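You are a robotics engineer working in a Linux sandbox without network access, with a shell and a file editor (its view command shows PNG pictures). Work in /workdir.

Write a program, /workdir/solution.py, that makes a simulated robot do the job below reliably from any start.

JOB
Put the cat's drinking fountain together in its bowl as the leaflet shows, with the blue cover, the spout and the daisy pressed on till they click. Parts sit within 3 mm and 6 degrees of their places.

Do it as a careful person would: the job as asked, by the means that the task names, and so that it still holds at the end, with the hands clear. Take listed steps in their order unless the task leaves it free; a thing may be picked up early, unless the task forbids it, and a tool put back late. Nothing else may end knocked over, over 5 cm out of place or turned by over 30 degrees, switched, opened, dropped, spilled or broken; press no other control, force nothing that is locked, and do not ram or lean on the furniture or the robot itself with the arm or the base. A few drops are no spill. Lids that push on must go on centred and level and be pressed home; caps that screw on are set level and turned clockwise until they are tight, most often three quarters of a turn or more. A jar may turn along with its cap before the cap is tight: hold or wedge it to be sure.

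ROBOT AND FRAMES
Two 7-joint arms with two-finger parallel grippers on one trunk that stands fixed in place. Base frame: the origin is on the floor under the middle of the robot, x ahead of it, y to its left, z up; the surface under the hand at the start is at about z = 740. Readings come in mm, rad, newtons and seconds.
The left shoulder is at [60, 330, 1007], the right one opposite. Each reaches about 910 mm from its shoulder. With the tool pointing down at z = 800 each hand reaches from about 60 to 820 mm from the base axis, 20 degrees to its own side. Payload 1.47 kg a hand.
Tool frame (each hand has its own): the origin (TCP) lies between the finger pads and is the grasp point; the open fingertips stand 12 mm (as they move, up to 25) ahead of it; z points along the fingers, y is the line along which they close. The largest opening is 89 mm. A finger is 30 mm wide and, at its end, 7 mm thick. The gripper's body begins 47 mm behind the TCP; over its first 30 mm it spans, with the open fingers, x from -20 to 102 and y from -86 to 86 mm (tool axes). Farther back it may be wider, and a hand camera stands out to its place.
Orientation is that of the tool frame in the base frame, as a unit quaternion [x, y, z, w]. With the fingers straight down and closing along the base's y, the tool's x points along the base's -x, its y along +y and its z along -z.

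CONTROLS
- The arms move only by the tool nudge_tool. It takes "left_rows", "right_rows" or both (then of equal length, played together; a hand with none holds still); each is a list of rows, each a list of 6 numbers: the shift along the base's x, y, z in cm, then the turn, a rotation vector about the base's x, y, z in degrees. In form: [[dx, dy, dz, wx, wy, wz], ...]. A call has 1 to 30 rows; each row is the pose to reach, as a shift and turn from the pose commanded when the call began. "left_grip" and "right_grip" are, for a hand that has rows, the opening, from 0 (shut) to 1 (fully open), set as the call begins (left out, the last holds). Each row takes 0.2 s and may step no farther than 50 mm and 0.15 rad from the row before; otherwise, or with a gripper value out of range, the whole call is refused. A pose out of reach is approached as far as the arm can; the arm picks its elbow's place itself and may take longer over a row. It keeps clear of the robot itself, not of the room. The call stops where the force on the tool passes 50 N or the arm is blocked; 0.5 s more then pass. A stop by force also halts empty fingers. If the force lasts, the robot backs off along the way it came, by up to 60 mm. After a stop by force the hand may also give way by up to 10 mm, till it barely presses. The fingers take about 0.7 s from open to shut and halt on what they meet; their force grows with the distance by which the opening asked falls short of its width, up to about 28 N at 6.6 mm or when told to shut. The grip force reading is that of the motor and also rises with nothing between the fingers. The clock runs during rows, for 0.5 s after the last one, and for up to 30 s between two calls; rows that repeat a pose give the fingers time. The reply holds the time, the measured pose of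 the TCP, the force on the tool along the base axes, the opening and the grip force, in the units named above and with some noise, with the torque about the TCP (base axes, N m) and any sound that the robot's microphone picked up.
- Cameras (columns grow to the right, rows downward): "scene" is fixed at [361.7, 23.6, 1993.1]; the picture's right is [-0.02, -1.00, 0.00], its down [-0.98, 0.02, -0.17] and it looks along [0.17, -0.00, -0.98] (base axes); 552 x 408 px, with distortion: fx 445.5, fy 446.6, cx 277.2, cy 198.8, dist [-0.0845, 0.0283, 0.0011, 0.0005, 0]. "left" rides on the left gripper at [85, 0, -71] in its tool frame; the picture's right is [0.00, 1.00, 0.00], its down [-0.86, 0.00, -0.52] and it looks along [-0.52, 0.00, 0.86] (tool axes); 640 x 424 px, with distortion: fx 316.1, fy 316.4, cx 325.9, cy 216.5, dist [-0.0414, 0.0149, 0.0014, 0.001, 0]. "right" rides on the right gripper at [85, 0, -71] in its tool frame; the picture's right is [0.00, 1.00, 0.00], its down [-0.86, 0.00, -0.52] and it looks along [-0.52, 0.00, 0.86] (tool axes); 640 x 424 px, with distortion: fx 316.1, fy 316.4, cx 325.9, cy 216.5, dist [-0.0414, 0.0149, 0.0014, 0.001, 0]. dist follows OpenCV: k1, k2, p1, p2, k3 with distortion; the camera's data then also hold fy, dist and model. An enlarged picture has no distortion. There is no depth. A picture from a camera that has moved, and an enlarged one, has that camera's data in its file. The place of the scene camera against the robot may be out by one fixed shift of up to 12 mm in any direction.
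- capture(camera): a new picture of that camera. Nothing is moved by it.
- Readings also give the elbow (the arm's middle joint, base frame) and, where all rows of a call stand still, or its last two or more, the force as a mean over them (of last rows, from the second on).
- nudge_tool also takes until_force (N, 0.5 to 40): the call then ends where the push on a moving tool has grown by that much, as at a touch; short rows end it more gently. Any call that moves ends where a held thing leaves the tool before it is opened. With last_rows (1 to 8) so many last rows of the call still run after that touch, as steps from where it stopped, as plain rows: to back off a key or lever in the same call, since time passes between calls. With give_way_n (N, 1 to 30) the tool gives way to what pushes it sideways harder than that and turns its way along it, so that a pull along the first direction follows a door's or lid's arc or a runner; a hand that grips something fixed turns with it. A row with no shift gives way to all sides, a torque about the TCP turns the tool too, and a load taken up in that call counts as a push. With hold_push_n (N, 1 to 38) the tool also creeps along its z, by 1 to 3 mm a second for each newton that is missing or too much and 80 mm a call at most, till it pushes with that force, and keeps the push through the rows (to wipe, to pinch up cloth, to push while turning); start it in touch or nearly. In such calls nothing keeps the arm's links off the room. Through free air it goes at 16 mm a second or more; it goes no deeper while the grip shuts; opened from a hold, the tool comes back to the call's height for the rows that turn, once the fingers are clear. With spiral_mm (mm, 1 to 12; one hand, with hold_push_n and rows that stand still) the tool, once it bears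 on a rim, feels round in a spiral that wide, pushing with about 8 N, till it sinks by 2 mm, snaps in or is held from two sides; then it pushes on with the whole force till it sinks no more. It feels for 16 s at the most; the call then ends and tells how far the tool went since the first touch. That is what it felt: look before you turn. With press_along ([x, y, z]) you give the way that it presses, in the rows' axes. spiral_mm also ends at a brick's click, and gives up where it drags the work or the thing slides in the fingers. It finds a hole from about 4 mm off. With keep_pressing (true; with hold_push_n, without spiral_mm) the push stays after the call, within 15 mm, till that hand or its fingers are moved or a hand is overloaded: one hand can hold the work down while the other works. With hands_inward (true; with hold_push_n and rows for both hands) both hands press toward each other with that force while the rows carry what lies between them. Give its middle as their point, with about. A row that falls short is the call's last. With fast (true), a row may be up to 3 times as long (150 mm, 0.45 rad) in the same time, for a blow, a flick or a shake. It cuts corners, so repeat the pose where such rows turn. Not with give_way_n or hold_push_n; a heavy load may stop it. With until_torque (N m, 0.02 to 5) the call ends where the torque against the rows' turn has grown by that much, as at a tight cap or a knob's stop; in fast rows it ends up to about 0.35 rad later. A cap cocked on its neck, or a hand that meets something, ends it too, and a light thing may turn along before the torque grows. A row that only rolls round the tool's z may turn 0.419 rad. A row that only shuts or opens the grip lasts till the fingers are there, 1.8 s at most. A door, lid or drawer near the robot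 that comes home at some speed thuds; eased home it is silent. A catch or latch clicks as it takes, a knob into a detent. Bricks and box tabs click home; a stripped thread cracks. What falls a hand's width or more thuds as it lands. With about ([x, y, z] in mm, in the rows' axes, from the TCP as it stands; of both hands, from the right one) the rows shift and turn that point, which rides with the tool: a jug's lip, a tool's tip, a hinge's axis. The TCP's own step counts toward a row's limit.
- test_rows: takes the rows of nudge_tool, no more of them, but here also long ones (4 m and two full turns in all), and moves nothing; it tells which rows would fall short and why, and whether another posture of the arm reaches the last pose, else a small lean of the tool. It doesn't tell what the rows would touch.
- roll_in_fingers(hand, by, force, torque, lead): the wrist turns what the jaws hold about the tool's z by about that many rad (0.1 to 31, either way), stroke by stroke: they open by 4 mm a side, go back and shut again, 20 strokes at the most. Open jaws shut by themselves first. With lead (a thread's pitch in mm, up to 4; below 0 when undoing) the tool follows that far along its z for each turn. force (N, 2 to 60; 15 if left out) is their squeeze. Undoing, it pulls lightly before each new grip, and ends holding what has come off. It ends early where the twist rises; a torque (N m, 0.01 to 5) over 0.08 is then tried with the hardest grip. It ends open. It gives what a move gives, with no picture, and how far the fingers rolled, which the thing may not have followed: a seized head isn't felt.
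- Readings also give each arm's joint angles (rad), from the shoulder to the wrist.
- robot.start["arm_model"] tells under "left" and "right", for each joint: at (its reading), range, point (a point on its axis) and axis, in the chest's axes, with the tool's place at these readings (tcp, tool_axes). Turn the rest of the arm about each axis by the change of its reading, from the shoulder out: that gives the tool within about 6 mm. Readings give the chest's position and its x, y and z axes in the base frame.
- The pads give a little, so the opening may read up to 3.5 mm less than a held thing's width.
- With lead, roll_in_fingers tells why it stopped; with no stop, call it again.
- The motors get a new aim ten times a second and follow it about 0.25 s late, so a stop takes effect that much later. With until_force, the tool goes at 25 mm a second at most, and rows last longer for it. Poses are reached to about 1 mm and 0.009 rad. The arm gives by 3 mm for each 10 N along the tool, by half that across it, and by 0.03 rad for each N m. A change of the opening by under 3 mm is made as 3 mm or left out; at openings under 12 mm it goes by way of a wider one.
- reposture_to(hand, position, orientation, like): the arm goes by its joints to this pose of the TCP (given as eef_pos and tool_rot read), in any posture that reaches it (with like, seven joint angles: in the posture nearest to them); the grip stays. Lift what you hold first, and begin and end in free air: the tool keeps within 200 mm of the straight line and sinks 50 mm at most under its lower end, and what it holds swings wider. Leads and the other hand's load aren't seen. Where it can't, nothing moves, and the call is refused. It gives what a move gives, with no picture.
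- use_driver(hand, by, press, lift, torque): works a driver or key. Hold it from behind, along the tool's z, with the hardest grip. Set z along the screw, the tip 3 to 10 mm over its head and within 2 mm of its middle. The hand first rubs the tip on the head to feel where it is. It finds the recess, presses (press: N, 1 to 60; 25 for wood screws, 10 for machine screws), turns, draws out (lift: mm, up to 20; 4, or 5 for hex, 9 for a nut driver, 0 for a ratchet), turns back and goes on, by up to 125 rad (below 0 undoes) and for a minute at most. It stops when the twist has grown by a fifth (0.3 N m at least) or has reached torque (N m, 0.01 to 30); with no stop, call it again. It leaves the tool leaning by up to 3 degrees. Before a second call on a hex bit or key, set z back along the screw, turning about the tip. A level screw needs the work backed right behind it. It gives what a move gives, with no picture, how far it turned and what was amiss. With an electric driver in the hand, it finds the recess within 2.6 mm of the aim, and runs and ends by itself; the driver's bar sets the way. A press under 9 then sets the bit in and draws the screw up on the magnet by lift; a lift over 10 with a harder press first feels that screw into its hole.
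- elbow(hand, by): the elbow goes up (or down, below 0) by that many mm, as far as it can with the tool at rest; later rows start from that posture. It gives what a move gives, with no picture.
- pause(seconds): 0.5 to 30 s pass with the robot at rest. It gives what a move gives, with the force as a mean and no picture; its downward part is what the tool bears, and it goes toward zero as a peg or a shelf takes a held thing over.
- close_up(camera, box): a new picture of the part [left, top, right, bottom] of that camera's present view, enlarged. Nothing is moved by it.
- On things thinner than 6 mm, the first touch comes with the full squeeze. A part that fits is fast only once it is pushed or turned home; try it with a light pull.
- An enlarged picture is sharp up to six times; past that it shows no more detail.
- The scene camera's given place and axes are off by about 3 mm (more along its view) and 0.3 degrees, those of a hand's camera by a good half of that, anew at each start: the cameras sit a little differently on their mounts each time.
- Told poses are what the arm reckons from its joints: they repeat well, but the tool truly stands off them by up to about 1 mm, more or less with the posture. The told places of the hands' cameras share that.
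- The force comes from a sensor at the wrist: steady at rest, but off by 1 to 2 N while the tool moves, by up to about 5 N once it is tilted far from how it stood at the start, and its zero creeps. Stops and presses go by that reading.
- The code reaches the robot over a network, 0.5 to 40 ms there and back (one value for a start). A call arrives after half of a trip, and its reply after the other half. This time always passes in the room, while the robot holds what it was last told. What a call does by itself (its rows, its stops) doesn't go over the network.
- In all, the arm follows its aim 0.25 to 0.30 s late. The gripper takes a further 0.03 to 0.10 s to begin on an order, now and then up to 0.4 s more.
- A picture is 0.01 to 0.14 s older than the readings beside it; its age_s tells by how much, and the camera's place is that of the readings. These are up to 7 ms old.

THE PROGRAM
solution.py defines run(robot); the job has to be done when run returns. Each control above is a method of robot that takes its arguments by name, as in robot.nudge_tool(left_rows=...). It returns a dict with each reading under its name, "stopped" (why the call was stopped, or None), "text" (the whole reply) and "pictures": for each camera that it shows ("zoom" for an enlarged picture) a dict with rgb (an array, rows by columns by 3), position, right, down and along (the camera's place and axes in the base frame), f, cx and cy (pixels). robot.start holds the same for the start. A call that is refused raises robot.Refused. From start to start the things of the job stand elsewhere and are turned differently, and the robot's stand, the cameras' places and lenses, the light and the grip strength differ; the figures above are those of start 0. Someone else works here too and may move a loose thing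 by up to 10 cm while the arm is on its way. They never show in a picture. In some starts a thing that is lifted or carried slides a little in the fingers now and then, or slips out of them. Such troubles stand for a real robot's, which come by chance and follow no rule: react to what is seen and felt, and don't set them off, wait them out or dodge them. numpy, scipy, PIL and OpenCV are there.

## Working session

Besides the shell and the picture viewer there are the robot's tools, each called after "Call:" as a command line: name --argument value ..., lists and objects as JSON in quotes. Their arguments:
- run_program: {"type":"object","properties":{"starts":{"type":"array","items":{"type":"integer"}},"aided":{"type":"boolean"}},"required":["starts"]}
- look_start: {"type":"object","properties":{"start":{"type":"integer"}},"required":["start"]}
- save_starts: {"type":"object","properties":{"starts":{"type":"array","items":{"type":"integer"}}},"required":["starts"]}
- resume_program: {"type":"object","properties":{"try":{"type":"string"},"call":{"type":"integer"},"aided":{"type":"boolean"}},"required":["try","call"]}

Start 0 reads:
t: 0.0
left_eef_pos: [431.7, 167.9, 1001.3]
left_tool_rot: [0.0, 1.0, 0.0, 0.0]
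left_force: [0.0, 0.0, 0.0]
left_moment: [0.0, 0.0, 0.0]
left_finger_gap: 88.8
left_grasp_force: 0.0
left_joint angles: [0.682, -0.243, -0.246, 2.189, -0.065, 1.19, -2.674]
left_elbow: [51.9, 353.0, 1304.0]
right_eef_pos: [437.7, -149.8, 1021.7]
right_tool_rot: [-0.001, 1.0, 0.0, 0.0]
right_force: [0.0, 0.0, 0.0]
right_moment: [0.0, 0.0, 0.0]
right_finger_gap: 88.8
right_grasp_force: 0.0
right_joint angles: [1.454, -0.339, -0.885, 2.089, -0.272, 1.281, -2.466]
right_elbow: [93.0, -400.1, 1294.0]
chest position: [0.0, 0.0, 1006.9]
chest axes: [[1.0, 0.0004, 0.0], [-0.0004, 1.0, 0.0], [0.0, 0.0, 1.0]]
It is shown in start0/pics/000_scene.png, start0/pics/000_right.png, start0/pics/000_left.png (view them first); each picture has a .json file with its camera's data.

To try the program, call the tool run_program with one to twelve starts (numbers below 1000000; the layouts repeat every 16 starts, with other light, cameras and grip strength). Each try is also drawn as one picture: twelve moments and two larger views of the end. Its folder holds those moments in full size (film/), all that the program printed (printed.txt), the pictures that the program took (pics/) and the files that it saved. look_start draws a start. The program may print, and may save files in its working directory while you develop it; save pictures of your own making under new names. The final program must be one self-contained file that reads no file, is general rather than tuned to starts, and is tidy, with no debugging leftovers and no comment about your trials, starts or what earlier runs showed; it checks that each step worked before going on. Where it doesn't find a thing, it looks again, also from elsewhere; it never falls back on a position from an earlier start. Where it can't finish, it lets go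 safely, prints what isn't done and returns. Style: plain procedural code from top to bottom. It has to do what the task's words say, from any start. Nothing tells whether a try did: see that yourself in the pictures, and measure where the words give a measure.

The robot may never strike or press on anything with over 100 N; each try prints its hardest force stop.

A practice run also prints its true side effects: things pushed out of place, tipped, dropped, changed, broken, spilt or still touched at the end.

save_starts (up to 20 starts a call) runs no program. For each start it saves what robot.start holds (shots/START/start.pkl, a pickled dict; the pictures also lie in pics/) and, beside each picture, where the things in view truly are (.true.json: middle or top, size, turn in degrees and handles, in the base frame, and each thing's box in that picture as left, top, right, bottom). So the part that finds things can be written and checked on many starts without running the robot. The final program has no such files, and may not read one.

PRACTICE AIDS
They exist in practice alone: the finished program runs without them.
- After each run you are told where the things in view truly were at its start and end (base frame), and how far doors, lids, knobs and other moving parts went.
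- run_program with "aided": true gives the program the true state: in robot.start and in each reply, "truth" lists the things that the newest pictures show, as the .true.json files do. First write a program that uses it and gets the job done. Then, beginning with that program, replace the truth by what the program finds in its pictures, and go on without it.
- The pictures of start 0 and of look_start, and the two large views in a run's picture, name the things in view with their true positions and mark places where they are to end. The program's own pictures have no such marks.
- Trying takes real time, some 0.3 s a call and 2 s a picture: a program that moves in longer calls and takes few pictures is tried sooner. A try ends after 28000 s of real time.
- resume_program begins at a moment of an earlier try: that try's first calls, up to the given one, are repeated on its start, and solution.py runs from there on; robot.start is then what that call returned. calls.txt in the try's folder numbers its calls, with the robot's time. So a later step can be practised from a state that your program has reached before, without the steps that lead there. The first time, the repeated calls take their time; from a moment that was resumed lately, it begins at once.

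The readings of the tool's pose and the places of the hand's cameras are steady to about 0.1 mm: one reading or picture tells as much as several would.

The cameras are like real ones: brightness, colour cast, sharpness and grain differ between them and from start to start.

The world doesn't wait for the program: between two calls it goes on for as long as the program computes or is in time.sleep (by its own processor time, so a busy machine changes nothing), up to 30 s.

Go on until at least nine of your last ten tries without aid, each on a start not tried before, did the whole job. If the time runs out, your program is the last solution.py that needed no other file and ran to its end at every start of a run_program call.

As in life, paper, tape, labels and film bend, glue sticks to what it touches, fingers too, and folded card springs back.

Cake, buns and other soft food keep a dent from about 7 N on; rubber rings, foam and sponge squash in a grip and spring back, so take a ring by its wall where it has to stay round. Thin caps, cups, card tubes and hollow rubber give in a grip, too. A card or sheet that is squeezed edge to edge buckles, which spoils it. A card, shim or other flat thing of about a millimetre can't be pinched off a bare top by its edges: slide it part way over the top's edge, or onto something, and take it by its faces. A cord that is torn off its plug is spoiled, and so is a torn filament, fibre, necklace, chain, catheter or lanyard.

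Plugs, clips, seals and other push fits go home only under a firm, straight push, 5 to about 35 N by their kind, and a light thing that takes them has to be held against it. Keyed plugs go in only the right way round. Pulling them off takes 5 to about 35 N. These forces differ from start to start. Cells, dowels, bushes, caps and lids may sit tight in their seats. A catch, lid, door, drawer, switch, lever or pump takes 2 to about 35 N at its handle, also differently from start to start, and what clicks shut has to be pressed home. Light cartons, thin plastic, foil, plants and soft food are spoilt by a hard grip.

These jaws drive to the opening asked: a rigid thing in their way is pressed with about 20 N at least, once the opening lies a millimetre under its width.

```bash
cd /workdir; ls -laR . | head -50; cat start0/pics/*.json | head -150; nproc; free -g; python3 -c "import cv2, scipy, numpy; print(cv2.__version__, scipy.__version__, numpy.__version__)"; pip list 2>/dev/null
```

```text
.:
total 16
drwxr-xr-x  4 agent agent 4096 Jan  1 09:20 .
drwxr-xr-x 22 root  root  4096 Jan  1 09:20 ..
drwxr-xr-x  2 agent agent 4096 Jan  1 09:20 pics
drwxr-xr-x  3 agent agent 4096 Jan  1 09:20 start0

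./pics:
total 8
drwxr-xr-x 2 agent agent 4096 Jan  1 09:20 .
drwxr-xr-x 4 agent agent 4096 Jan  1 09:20 ..

./start0:
total 12
drwxr-xr-x 3 agent agent 4096 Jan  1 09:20 .
drwxr-xr-x 4 agent agent 4096 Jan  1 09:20 ..
drwxr-xr-x 2 agent agent 4096 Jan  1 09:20 pics

./start0/pics:
total 1016
drwxr-xr-x 2 agent agent   4096 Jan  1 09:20 .
drwxr-xr-x 3 agent agent   4096 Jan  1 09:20 ..
-rw-r--r-- 1 agent agent    270 Jan  1  1970 000_left.json
-rw-r--r-- 1 agent agent 317855 Jan  1  1970 000_left.png
-rw-r--r-- 1 agent agent    272 Jan  1  1970 000_right.json
-rw-r--r-- 1 agent agent 372956 Jan  1  1970 000_right.png
-rw-r--r-- 1 agent agent    272 Jan  1  1970 000_scene.json
-rw-r--r-- 1 agent agent 320419 Jan  1  1970 000_scene.png
{"position": [346.9, 167.3, 1072.7], "right": [0.0005, 1.0, 0.0006], "down": [0.8561, -0.0008, 0.5169], "along": [0.5169, 0.0003, -0.8561], "f": 316.1, "cx": 325.9, "cy": 216.5, "fy": 316.4, "dist": [-0.0414, 0.0149, 0.0014, 0.001, 0], "model": "radial", "age_s": 0.052}{"position": [352.3, -149.9, 1091.6], "right": [-0.0006, 1.0, -0.0001], "down": [0.8563, 0.0004, 0.5165], "along": [0.5165, 0.0002, -0.8562], "f": 316.1, "cx": 325.9, "cy": 216.5, "fy": 316.4, "dist": [-0.0414, 0.0149, 0.0014, 0.001, 0], "model": "radial", "age_s": 0.049}{"position": [361.7, 23.6, 1993.1], "right": [-0.0216, -0.9998, 0.0], "down": [-0.9848, 0.0213, -0.1724], "along": [0.1723, -0.0037, -0.985], "f": 445.5, "cx": 277.2, "cy": 198.8, "fy": 446.6, "dist": [-0.0845, 0.0283, 0.0011, 0.0005, 0], "model": "radial", "age_s": 0.03}2
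               total        used        free      shared  buff/cache   available
Mem:               3           0           3           0           0           3
Swap:              0           0           0
4.12.0 1.16.1 2.3.5
```

View /workdir/start0/pics/000_scene.png

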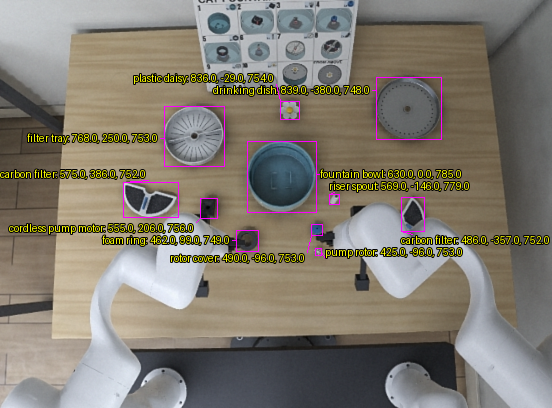

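View /workdir/start0/pics/000_right.png

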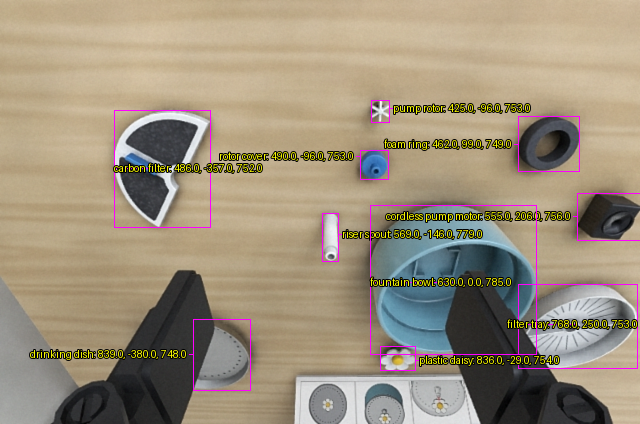

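View /workdir/start0/pics/000_left.png

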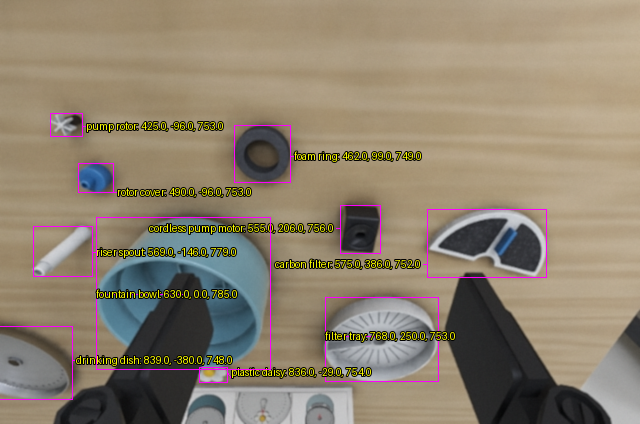

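Call:
save_starts --starts '[0,1,2,3,4,5,6,7,8,9,10,11,12,13,14,15]'

```text
shots/0: start.pkl, pics/000_scene.true.json, pics/000_right.true.json, pics/000_left.true.json
shots/1: start.pkl, pics/000_scene.true.json, pics/000_right.true.json, pics/000_left.true.json
shots/2: start.pkl, pics/000_scene.true.json, pics/000_right.true.json, pics/000_left.true.json
shots/3: start.pkl, pics/000_scene.true.json, pics/000_right.true.json, pics/000_left.true.json
shots/4: start.pkl, pics/000_scene.true.json, pics/000_right.true.json, pics/000_left.true.json
shots/5: start.pkl, pics/000_scene.true.json, pics/000_right.true.json, pics/000_left.true.json
shots/6: start.pkl, pics/000_scene.true.json, pics/000_right.true.json, pics/000_left.true.json
shots/7: start.pkl, pics/000_scene.true.json, pics/000_right.true.json, pics/000_left.true.json
shots/8: start.pkl, pics/000_scene.true.json, pics/000_right.true.json, pics/000_left.true.json
shots/9: start.pkl, pics/000_scene.true.json, pics/000_right.true.json, pics/000_left.true.json
shots/10: start.pkl, pics/000_scene.true.json, pics/000_right.true.json, pics/000_left.true.json
shots/11: start.pkl, pics/000_scene.true.json, pics/000_right.true.json, pics/000_left.true.json
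shots/12: start.pkl, pics/000_scene.true.json, pics/000_right.true.json, pics/000_left.true.json
shots/13: start.pkl, pics/000_scene.true.json, pics/000_right.true.json, pics/000_left.true.json
shots/14: start.pkl, pics/000_scene.true.json, pics/000_right.true.json, pics/000_left.true.json
shots/15: start.pkl, pics/000_scene.true.json, pics/000_right.true.json, pics/000_left.true.json
```

```bash
cd /workdir; cat > solution.py <<'EOF'
import numpy as np, cv2
def run(robot):
    print(robot.start.keys())
    print(robot.start.get('text'))
    print(robot.start.get('truth'))
    print(robot.start.get('arm_model'))
    for i,b in enumerate([[190,0,365,100],[190,0,280,50],[275,0,365,50],[190,45,280,95],[275,45,365,95],[235,130,330,225]]):
        r=robot.close_up(camera='scene',box=b)
        print(r['text'])
        p=r['pictures']['zoom']
        print({k:v for k,v in p.items() if k!='rgb'}, p['rgb'].shape)
EOF
```

```text
(no output)
```

Call:
run_program --starts '[0]' --aided true

```text
start 0: the program ran to its end; ended at 0 s after 6 calls; force stops 0; side effects: none; picture: runs/002_start0/film.png
truly, at the start (base frame, mm): cordless pump motor middle [555.0, 206.0, 756.0], turned 174.0 degrees; pump rotor middle [425.0, -96.0, 753.0], turned -178.0 degrees; foam ring middle [462.0, 99.0, 749.0], turned -107.0 degrees; filter tray middle [768.0, 250.0, 753.0], turned 12.0 degrees; carbon filter middle [575.0, 386.0, 752.0], turned 163.0 degrees; carbon filter middle [486.0, -357.0, 752.0], turned -124.0 degrees; drinking dish middle [839.0, -380.0, 748.0], turned 30.0 degrees; rotor cover middle [490.0, -96.0, 753.0], turned 33.0 degrees; riser spout middle [569.0, -146.0, 779.0], turned -101.0 degrees; plastic daisy middle [836.0, -29.0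, 754.0], turned 122.0 degrees; fountain bowl middle [630.0, 0.0, 785.0], turned -90.0 degrees
truly, at the end (base frame, mm): cordless pump motor middle [555.0, 206.0, 756.0], turned 174.0 degrees; pump rotor middle [425.0, -96.0, 753.0], turned -178.0 degrees; foam ring middle [462.0, 99.0, 749.0], turned -107.0 degrees; filter tray middle [768.0, 250.0, 753.0], turned 12.0 degrees; carbon filter middle [575.0, 386.0, 752.0], turned 163.0 degrees; carbon filter middle [486.0, -357.0, 752.0], turned -124.0 degrees; drinking dish middle [839.0, -380.0, 748.0], turned 30.0 degrees; rotor cover middle [490.0, -96.0, 753.0], turned 33.0 degrees; riser spout middle [569.0, -146.0, 779.0], turned -101.0 degrees; plastic daisy middle [836.0, -29.0, 754.0], turned 122.0 degrees; fountain bowl middle [630.0, 0.0, 785.0], turned -90.0 degrees
88541, 2.08916, -0.2714, 1.28194, -2.46685], 'range': [[-3.05433, 3.05433], [-2.02458, 2.05949], [-3.05433, 3.05433], [-0.05236, 3.15905], [-3.05433, 3.05433], [-1.65806, 3.10669], [-3.05433, 3.05433]], 'point': [[60.0, -330.0, 0.0], [60.0, -330.0, 0.0], [48.7, -426.5, 276.4], [92.7, -400.1, 287.4], [378.3, -197.5, 261.4], [378.3, -197.5, 261.4], [437.6, -150.0, 164.4]], 'axis': [[0.0, 0.0, 1.0], [-0.9932, 0.1166, 0.0], [-0.0387, -0.3294, 0.9434], [-0.5435, 0.7992, 0.2568], [0.7476, 0.5999, -0.2851], [-0.626, 0.7799, -0.0002], [0.0, -0.0003, -1.0]], 'slides': [False, False, False, False, False, False, False], 'tcp': [437.6, -150.0, 14.6], 'tool_axes': [[-1.0, -0.0016, 0.0], [-0.0016, 1.0, -0.0003], [0.0, -0.0003, -1.0]]}}
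3.09 times; it has an f, cx and cy of its own
{'position': array([ 361.7,   23.6, 1993.1]), 'right': array([-0.0216, -0.9998,  0.    ]), 'down': array([-0.9848,  0.0213, -0.1724]), 'along': array([ 0.1723, -0.0037, -0.985 ]), 'f': 1377.0, 'cx': 275.1, 'cy': 671.4, 'age_s': 0.033} (411, 552, 3)
6.01 times; it has an f, cx and cy of its own
{'position': array([ 361.7,   23.6, 1993.1]), 'right': array([-0.0216, -0.9998,  0.    ]), 'down': array([-0.9848,  0.0213, -0.1724]), 'along': array([ 0.1723, -0.0037, -0.985 ]), 'f': 2677.2, 'cx': 535.0, 'cy': 1264.4, 'age_s': 0.04} (411, 552, 3)
6.01 times; it has an f, cx and cy of its own
{'position': array([ 361.7,   23.6, 1993.1]), 'right': array([-0.0216, -0.9998,  0.    ]), 'down': array([-0.9848,  0.0213, -0.1724]), 'along': array([ 0.1723, -0.0037, -0.985 ]), 'f': 2677.2, 'cx': 13.7, 'cy': 1264.2, 'age_s': 0.047} (411, 552, 3)
6.05 times; it has an f, cx and cy of its own
{'position': array([ 361.7,   23.6, 1993.1]), 'right': array([-0.0216, -0.9998,  0.    ]), 'down': array([-0.9848,  0.0213, -0.1724]), 'along': array([ 0.1723, -0.0037, -0.985 ]), 'f': 2694.8, 'cx': 534.9, 'cy': 990.8, 'age_s': 0.02} (411, 552, 3)
6.05 times; it has an f, cx and cy of its own
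{'position': array([ 361.7,   23.6, 1993.1]), 'right': array([-0.0216, -0.9998,  0.    ]), 'down': array([-0.9848,  0.0213, -0.1724]), 'along': array([ 0.1723, -0.0037, -0.985 ]), 'f': 2697.3, 'cx': 13.3, 'cy': 991.2, 'age_s': 0.027} (411, 552, 3)
4.32 times; it has an f, cx and cy of its own
{'position': array([ 361.7,   23.6, 1993.1]), 'right': array([-0.0216, -0.9998,  0.    ]), 'down': array([-0.9848,  0.0213, -0.1724]), 'along': array([ 0.1723, -0.0037, -0.985 ]), 'f': 1924.5, 'cx': 252.9, 'cy': 297.6, 'age_s': 0.043} (411, 552, 3)
```

```bash
cd /workdir; ls -R runs | head -50; cat runs/002_start0/printed.txt | head -c 7000; cat shots/0/pics/000_scene.true.json
```

```text
runs:
002_start0

runs/002_start0:
calls.txt
film
film.png
pics
printed.txt
solution.py

runs/002_start0/film:
00_0s.png
01_0s.png
02_0s.png
03_0s.png
04_0s.png
05_0s.png
06_0s.png
07_0s.png
08_0s.png
09_0s.png
10_0s.png
11_0s.png

runs/002_start0/pics:
000_left.json
000_left.png
000_right.json
000_right.png
000_scene.json
000_scene.png
001_zoom.json
001_zoom.png
002_zoom.json
002_zoom.png
003_zoom.json
003_zoom.png
004_zoom.json
004_zoom.png
005_zoom.json
005_zoom.png
006_zoom.json
006_zoom.png
dict_keys(['stopped', 'text', 't', 'left_eef_pos', 'left_tool_rot', 'left_force', 'left_moment', 'left_finger_gap', 'left_grasp_force', 'left_joint angles', 'left_elbow', 'right_eef_pos', 'right_tool_rot', 'right_force', 'right_moment', 'right_finger_gap', 'right_grasp_force', 'right_joint angles', 'right_elbow', 'chest position', 'chest axes', 'truth', 'pictures', 'arm_model'])
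t: 0.0
left_eef_pos: [431.7, 167.9, 1001.3]
left_tool_rot: [0.0, 1.0, 0.0, 0.0]
left_force: [0.0, 0.0, 0.0]
left_moment: [0.0, 0.0, 0.0]
left_finger_gap: 88.8
left_grasp_force: 0.0
left_joint angles: [0.682, -0.243, -0.246, 2.189, -0.065, 1.19, -2.674]
left_elbow: [51.9, 353.0, 1304.0]
right_eef_pos: [437.7, -149.8, 1021.7]
right_tool_rot: [-0.001, 1.0, 0.0, 0.0]
right_force: [0.0, 0.0, 0.0]
right_moment: [0.0, 0.0, 0.0]
right_finger_gap: 88.8
right_grasp_force: 0.0
right_joint angles: [1.454, -0.339, -0.885, 2.089, -0.272, 1.281, -2.466]
right_elbow: [93.0, -400.1, 1294.0]
chest position: [0.0, 0.0, 1006.9]
chest axes: [[1.0, 0.0004, 0.0], [-0.0004, 1.0, 0.0], [0.0, 0.0, 1.0]]
[{'name': 'cordless pump motor', 'centre': [555.0, 206.0, 756.0], 'size': [50.0, 40.0, 33.0], 'yaw': 174.0, 'tilt': 0, 'foot_top_z': [740.0, 773.0]}, {'name': 'pump rotor', 'centre': [425.0, -96.0, 753.0], 'size': [20.0, 18.0, 26.0], 'yaw': -178.0, 'tilt': 0, 'foot_top_z': [740.0, 766.0]}, {'name': 'foam ring', 'centre': [462.0, 99.0, 749.0], 'size': [58.0, 58.0, 18.0], 'yaw': -107.0, 'tilt': 0, 'foot_top_z': [740.0, 758.0]}, {'name': 'filter tray', 'centre': [768.0, 250.0, 753.0], 'size': [171.0, 171.0, 26.0], 'yaw': 12.0, 'tilt': 0, 'foot_top_z': [740.0, 766.0]}, {'name': 'carbon filter', 'centre': [575.0, 386.0, 752.0], 'size': [78.0, 161.0, 24.0], 'yaw': 163.0, 'tilt': 0, 'foot_top_z': [740.0, 764.0]}, {'name': 'carbon filter', 'centre': [486.0, -357.0, 752.0], 'size': [78.0, 161.0, 24.0], 'yaw': -124.0, 'tilt': 0, 'foot_top_z': [740.0, 764.0]}, {'name': 'drinking dish', 'centre': [839.0, -380.0, 748.0], 'size': [192.0, 192.0, 16.0], 'yaw': 30.0, 'tilt': 0, 'foot_top_z': [740.0, 756.0]}, {'name': 'rotor cover', 'centre': [490.0, -96.0, 753.0], 'size': [30.0, 30.0, 27.0], 'yaw': 33.0, 'tilt': 0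, 'foot_top_z': [740.0, 767.0]}, {'name': 'riser spout', 'centre': [569.0, -146.0, 779.0], 'size': [19.0, 19.0, 78.0], 'yaw': -101.0, 'tilt': 0, 'foot_top_z': [740.0, 818.0]}, {'name': 'plastic daisy', 'centre': [836.0, -29.0, 754.0], 'size': [54.0, 54.0, 28.0], 'yaw': 122.0, 'tilt': 0, 'foot_top_z': [740.0, 768.0]}, {'name': 'fountain bowl', 'centre': [630.0, 0.0, 785.0], 'size': [184.0, 184.0, 90.0], 'yaw': -90.0, 'tilt': 0, 'foot_top_z': [740.0, 830.0]}]
{'left': {'at': [0.68242, -0.24295, -0.24627, 2.18812, -0.06405, 1.19014, -2.67437], 'range': [[-3.05433, 3.05433], [-2.02458, 2.05949], [-3.05433, 3.05433], [-0.05236, 3.15905], [-3.05433, 3.05433], [-1.65806, 3.10669], [-3.05433, 3.05433]], 'point': [[60.0, 330.0, 0.0], [60.0, 330.0, 0.0], [5.3, 374.5, 284.4], [51.7, 353.2, 296.6], [363.6, 201.7, 241.2], [363.6, 201.7, 241.2], [431.5, 167.5, 144.2]], 'axis': [[0.0, 0.0, -1.0], [0.6306, 0.7761, 0.0], [0.1867, -0.1517, -0.9706], [0.4279, 0.9019, -0.0587], [-0.8292, 0.4176, 0.3715], [0.45, 0.893, 0.0007], [-0.0003, -0.0006, 1.0]], 'slides': [False, False, False, False, False, False, False], 'tcp': [431.5, 167.6, -5.6], 'tool_axes': [[-1.0, -0.0004, -0.0003], [-0.0004, 1.0, 0.0006], [0.0003, 0.0006, -1.0]]}, 'right': {'at': [1.45386, -0.33807, -0.88541, 2.08916, -0.2714, 1.28194, -2.46685], 'range': [[-3.05433, 3.05433], [-2.02458, 2.05949], [-3.05433, 3.05433], [-0.05236, 3.15905], [-3.05433, 3.05433], [-1.65806, 3.10669], [-3.05433, 3.05433]], 'point': [[60.0, -330.0, 0.0], [60.0, -330.0, 0.0], [48.7, -426.5, 276.4], [92.7, -400.1, 287.4], [378.3, -197.5, 261.4], [378.3, -197.5, 261.4], [437.6, -150.0, 164.4]], 'axis': [[0.0, 0.0, 1.0], [-0.9932, 0.1166, 0.0], [-0.0387, -0.3294, 0.9434], [-0.5435, 0.7992, 0.2568], [0.7476, 0.5999, -0.2851], [-0.626, 0.7799, -0.0002],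 [0.0, -0.0003, -1.0]], 'slides': [False, False, False, False, False, False, False], 'tcp': [437.6, -150.0, 14.6], 'tool_axes': [[-1.0, -0.0016, 0.0], [-0.0016, 1.0, -0.0003], [0.0, -0.0003, -1.0]]}}
3.09 times; it has an f, cx and cy of its own
{'position': array([ 361.7,   23.6, 1993.1]), 'right': array([-0.0216, -0.9998,  0.    ]), 'down': array([-0.9848,  0.0213, -0.1724]), 'along': array([ 0.1723, -0.0037, -0.985 ]), 'f': 1377.0, 'cx': 275.1, 'cy': 671.4, 'age_s': 0.033} (411, 552, 3)
6.01 times; it has an f, cx and cy of its own
{'position': array([ 361.7,   23.6, 1993.1]), 'right': array([-0.0216, -0.9998,  0.    ]), 'down': array([-0.9848,  0.0213, -0.1724]), 'along': array([ 0.1723, -0.0037, -0.985 ]), 'f': 2677.2, 'cx': 535.0, 'cy': 1264.4, 'age_s': 0.04} (411, 552, 3)
6.01 times; it has an f, cx and cy of its own
{'position': array([ 361.7,   23.6, 1993.1]), 'right': array([-0.0216, -0.9998,  0.    ]), 'down': array([-0.9848,  0.0213, -0.1724]), 'along': array([ 0.1723, -0.0037, -0.985 ]), 'f': 2677.2, 'cx': 13.7, 'cy': 1264.2, 'age_s': 0.047} (411, 552, 3)
6.05 times; it has an f, cx and cy of its own
{'position': array([ 361.7,   23.6, 1993.1]), 'right': array([-0.0216, -0.9998,  0.    ]), 'down': array([-0.9848,  0.0213, -0.1724]), 'along': array([ 0.1723, -0.0037, -0.985 ]), 'f': 2694.8, 'cx': 534.9, 'cy': 990.8, 'age_s': 0.02} (411, 552, 3)
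6.05 times; it has an f, cx and cy of its own
{'position': array([ 361.7,   23.6, 1993.1]), 'right': array([-0.0216, -0.9998,  0.    ]), 'down': array([-0.9848,  0.0213, -0.1724]), 'along': array([ 0.1723, -0.0037, -0.985 ]), 'f': 2697.3, 'cx': 13.3, 'cy': 991.2, 'age_s': 0.027} (411, 552, 3)
4.32 times; it has an f, cx and cy of its own
{'position': array([ 361.7,   23.6, 1993.1]), 'right': array([-0.0216, -0.9998,  0.    ]), 'down': array([-0.9848,  0.0213, -0.1724]), 'along': array([ 0.1723, -0.0037, -0.985 ]), 'f': 1924.5, 'cx': 252.9, 'cy': 297.6, 'age_s': 0.043} (411, 552, 3)
{"time_s": 0.0, "things": [{"name": "cordless pump motor", "centre": [555.0, 206.0, 756.0], "size": [50.0, 40.0, 33.0], "yaw": 174.0, "tilt": 0, "foot_top_z": [740.0, 773.0], "box": [200, 198, 217, 218]}, {"name": "pump rotor", "centre": [425.0, -96.0, 753.0], "size": [20.0, 18.0, 26.0], "yaw": -178.0, "tilt": 0, "foot_top_z": [740.0, 766.0], "box": [315, 248, 321, 255]}, {"name": "foam ring", "centre": [462.0, 99.0, 749.0], "size": [58.0, 58.0, 18.0], "yaw": -107.0, "tilt": 0, "foot_top_z": [740.0, 758.0], "box": [236, 230, 258, 251]}, {"name": "filter tray", "centre": [768.0, 250.0, 753.0], "size": [171.0, 171.0, 26.0], "yaw": 12.0, "tilt": 0, "foot_top_z": [740.0, 766.0], "box": [164, 106, 224, 166]}, {"name": "carbon filter", "centre": [575.0, 386.0, 752.0], "size": [78.0, 161.0, 24.0], "yaw": 163.0, "tilt": 0, "foot_top_z": [740.0, 764.0], "box": [123, 182, 178, 217]}, {"name": "carbon filter", "centre": [486.0, -357.0, 752.0], "size": [78.0, 161.0, 24.0], "yaw": -124.0, "tilt": 0, "foot_top_z": [740.0, 764.0], "box": [401, 197, 424, 231]}, {"name": "drinking dish", "centre": [839.0, -380.0, 748.0], "size": [192.0, 192.0, 16.0], "yaw": 30.0, "tilt": 0, "foot_top_z": [740.0, 756.0], "box":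 [376, 77, 441, 139]}, {"name": "rotor cover", "centre": [490.0, -96.0, 753.0], "size": [30.0, 30.0, 27.0], "yaw": 33.0, "tilt": 0, "foot_top_z": [740.0, 767.0], "box": [311, 224, 322, 235]}, {"name": "riser spout", "centre": [569.0, -146.0, 779.0], "size": [19.0, 19.0, 78.0], "yaw": -101.0, "tilt": 0, "foot_top_z": [740.0, 818.0], "box": [329, 194, 339, 204]}, {"name": "plastic daisy", "centre": [836.0, -29.0, 754.0], "size": [54.0, 54.0, 28.0], "yaw": 122.0, "tilt": 0, "foot_top_z": [740.0, 768.0], "box": [280, 101, 299, 119]}, {"name": "fountain bowl", "centre": [630.0, 0.0, 785.0], "size": [184.0, 184.0, 90.0], "yaw": -90.0, "tilt": 0, "foot_top_z": [740.0, 830.0], "box": [247, 141, 316, 212]}]}
```

View /workdir/runs/002_start0/film.png

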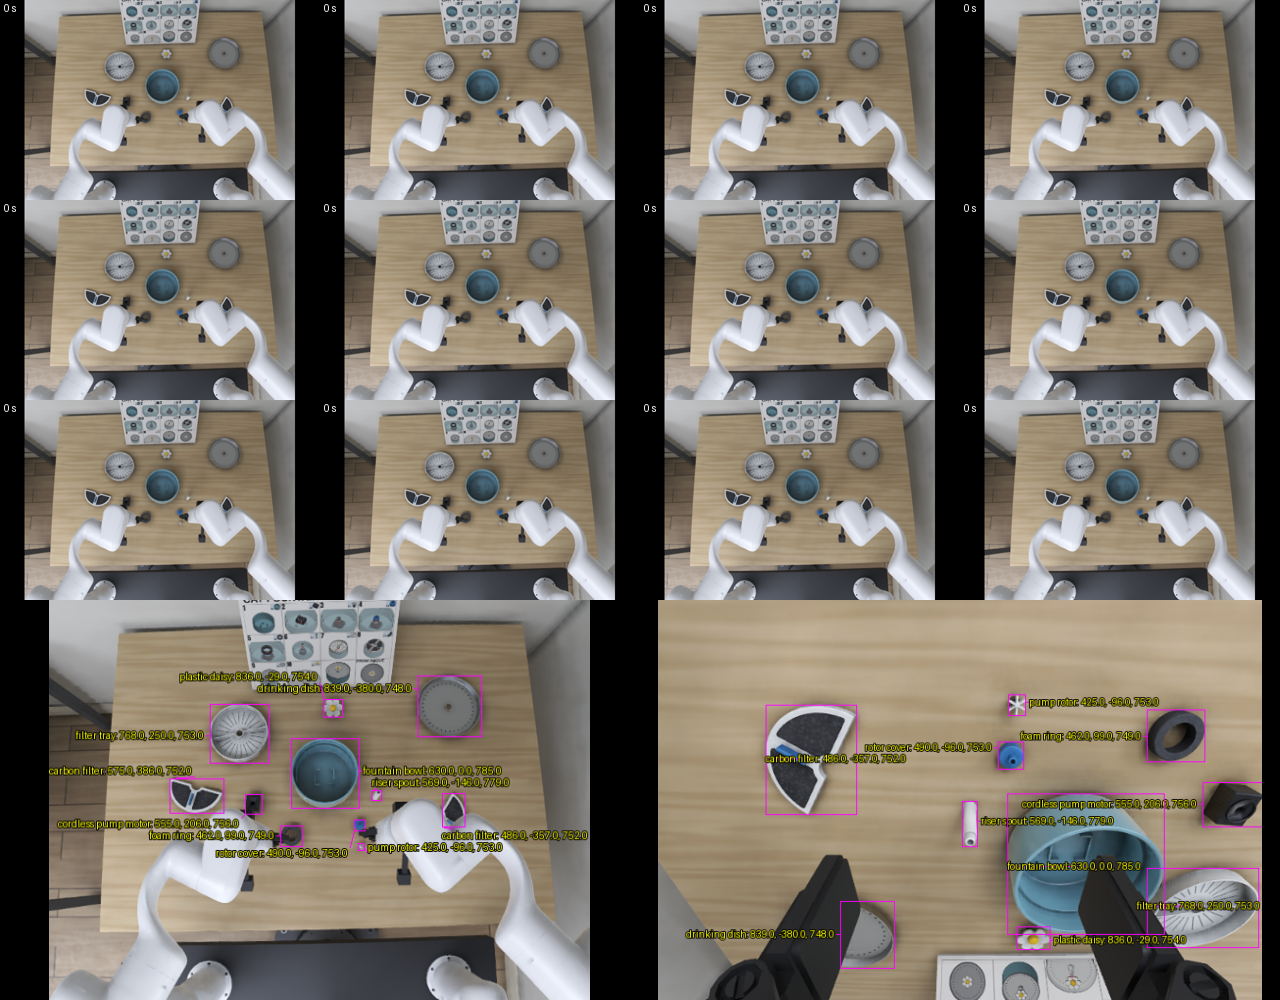

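```bash
cd /workdir; python3 -c "
import cv2, numpy as np
ims=[cv2.imread(f'runs/002_start0/pics/00{i}_zoom.png') for i in range(1,7)]
a=np.vstack([np.hstack(ims[1:3]),np.hstack(ims[3:5])])
cv2.imwrite('pics/leaf.png',cv2.resize(a,None,fx=1.5,fy=1.5,interpolation=cv2.INTER_CUBIC))
cv2.imwrite('pics/leaf2.png',cv2.resize(np.hstack([ims[0],ims[5]]),None,fx=1.5,fy=1.5,interpolation=cv2.INTER_CUBIC))
"
```

```text
(no output)
```

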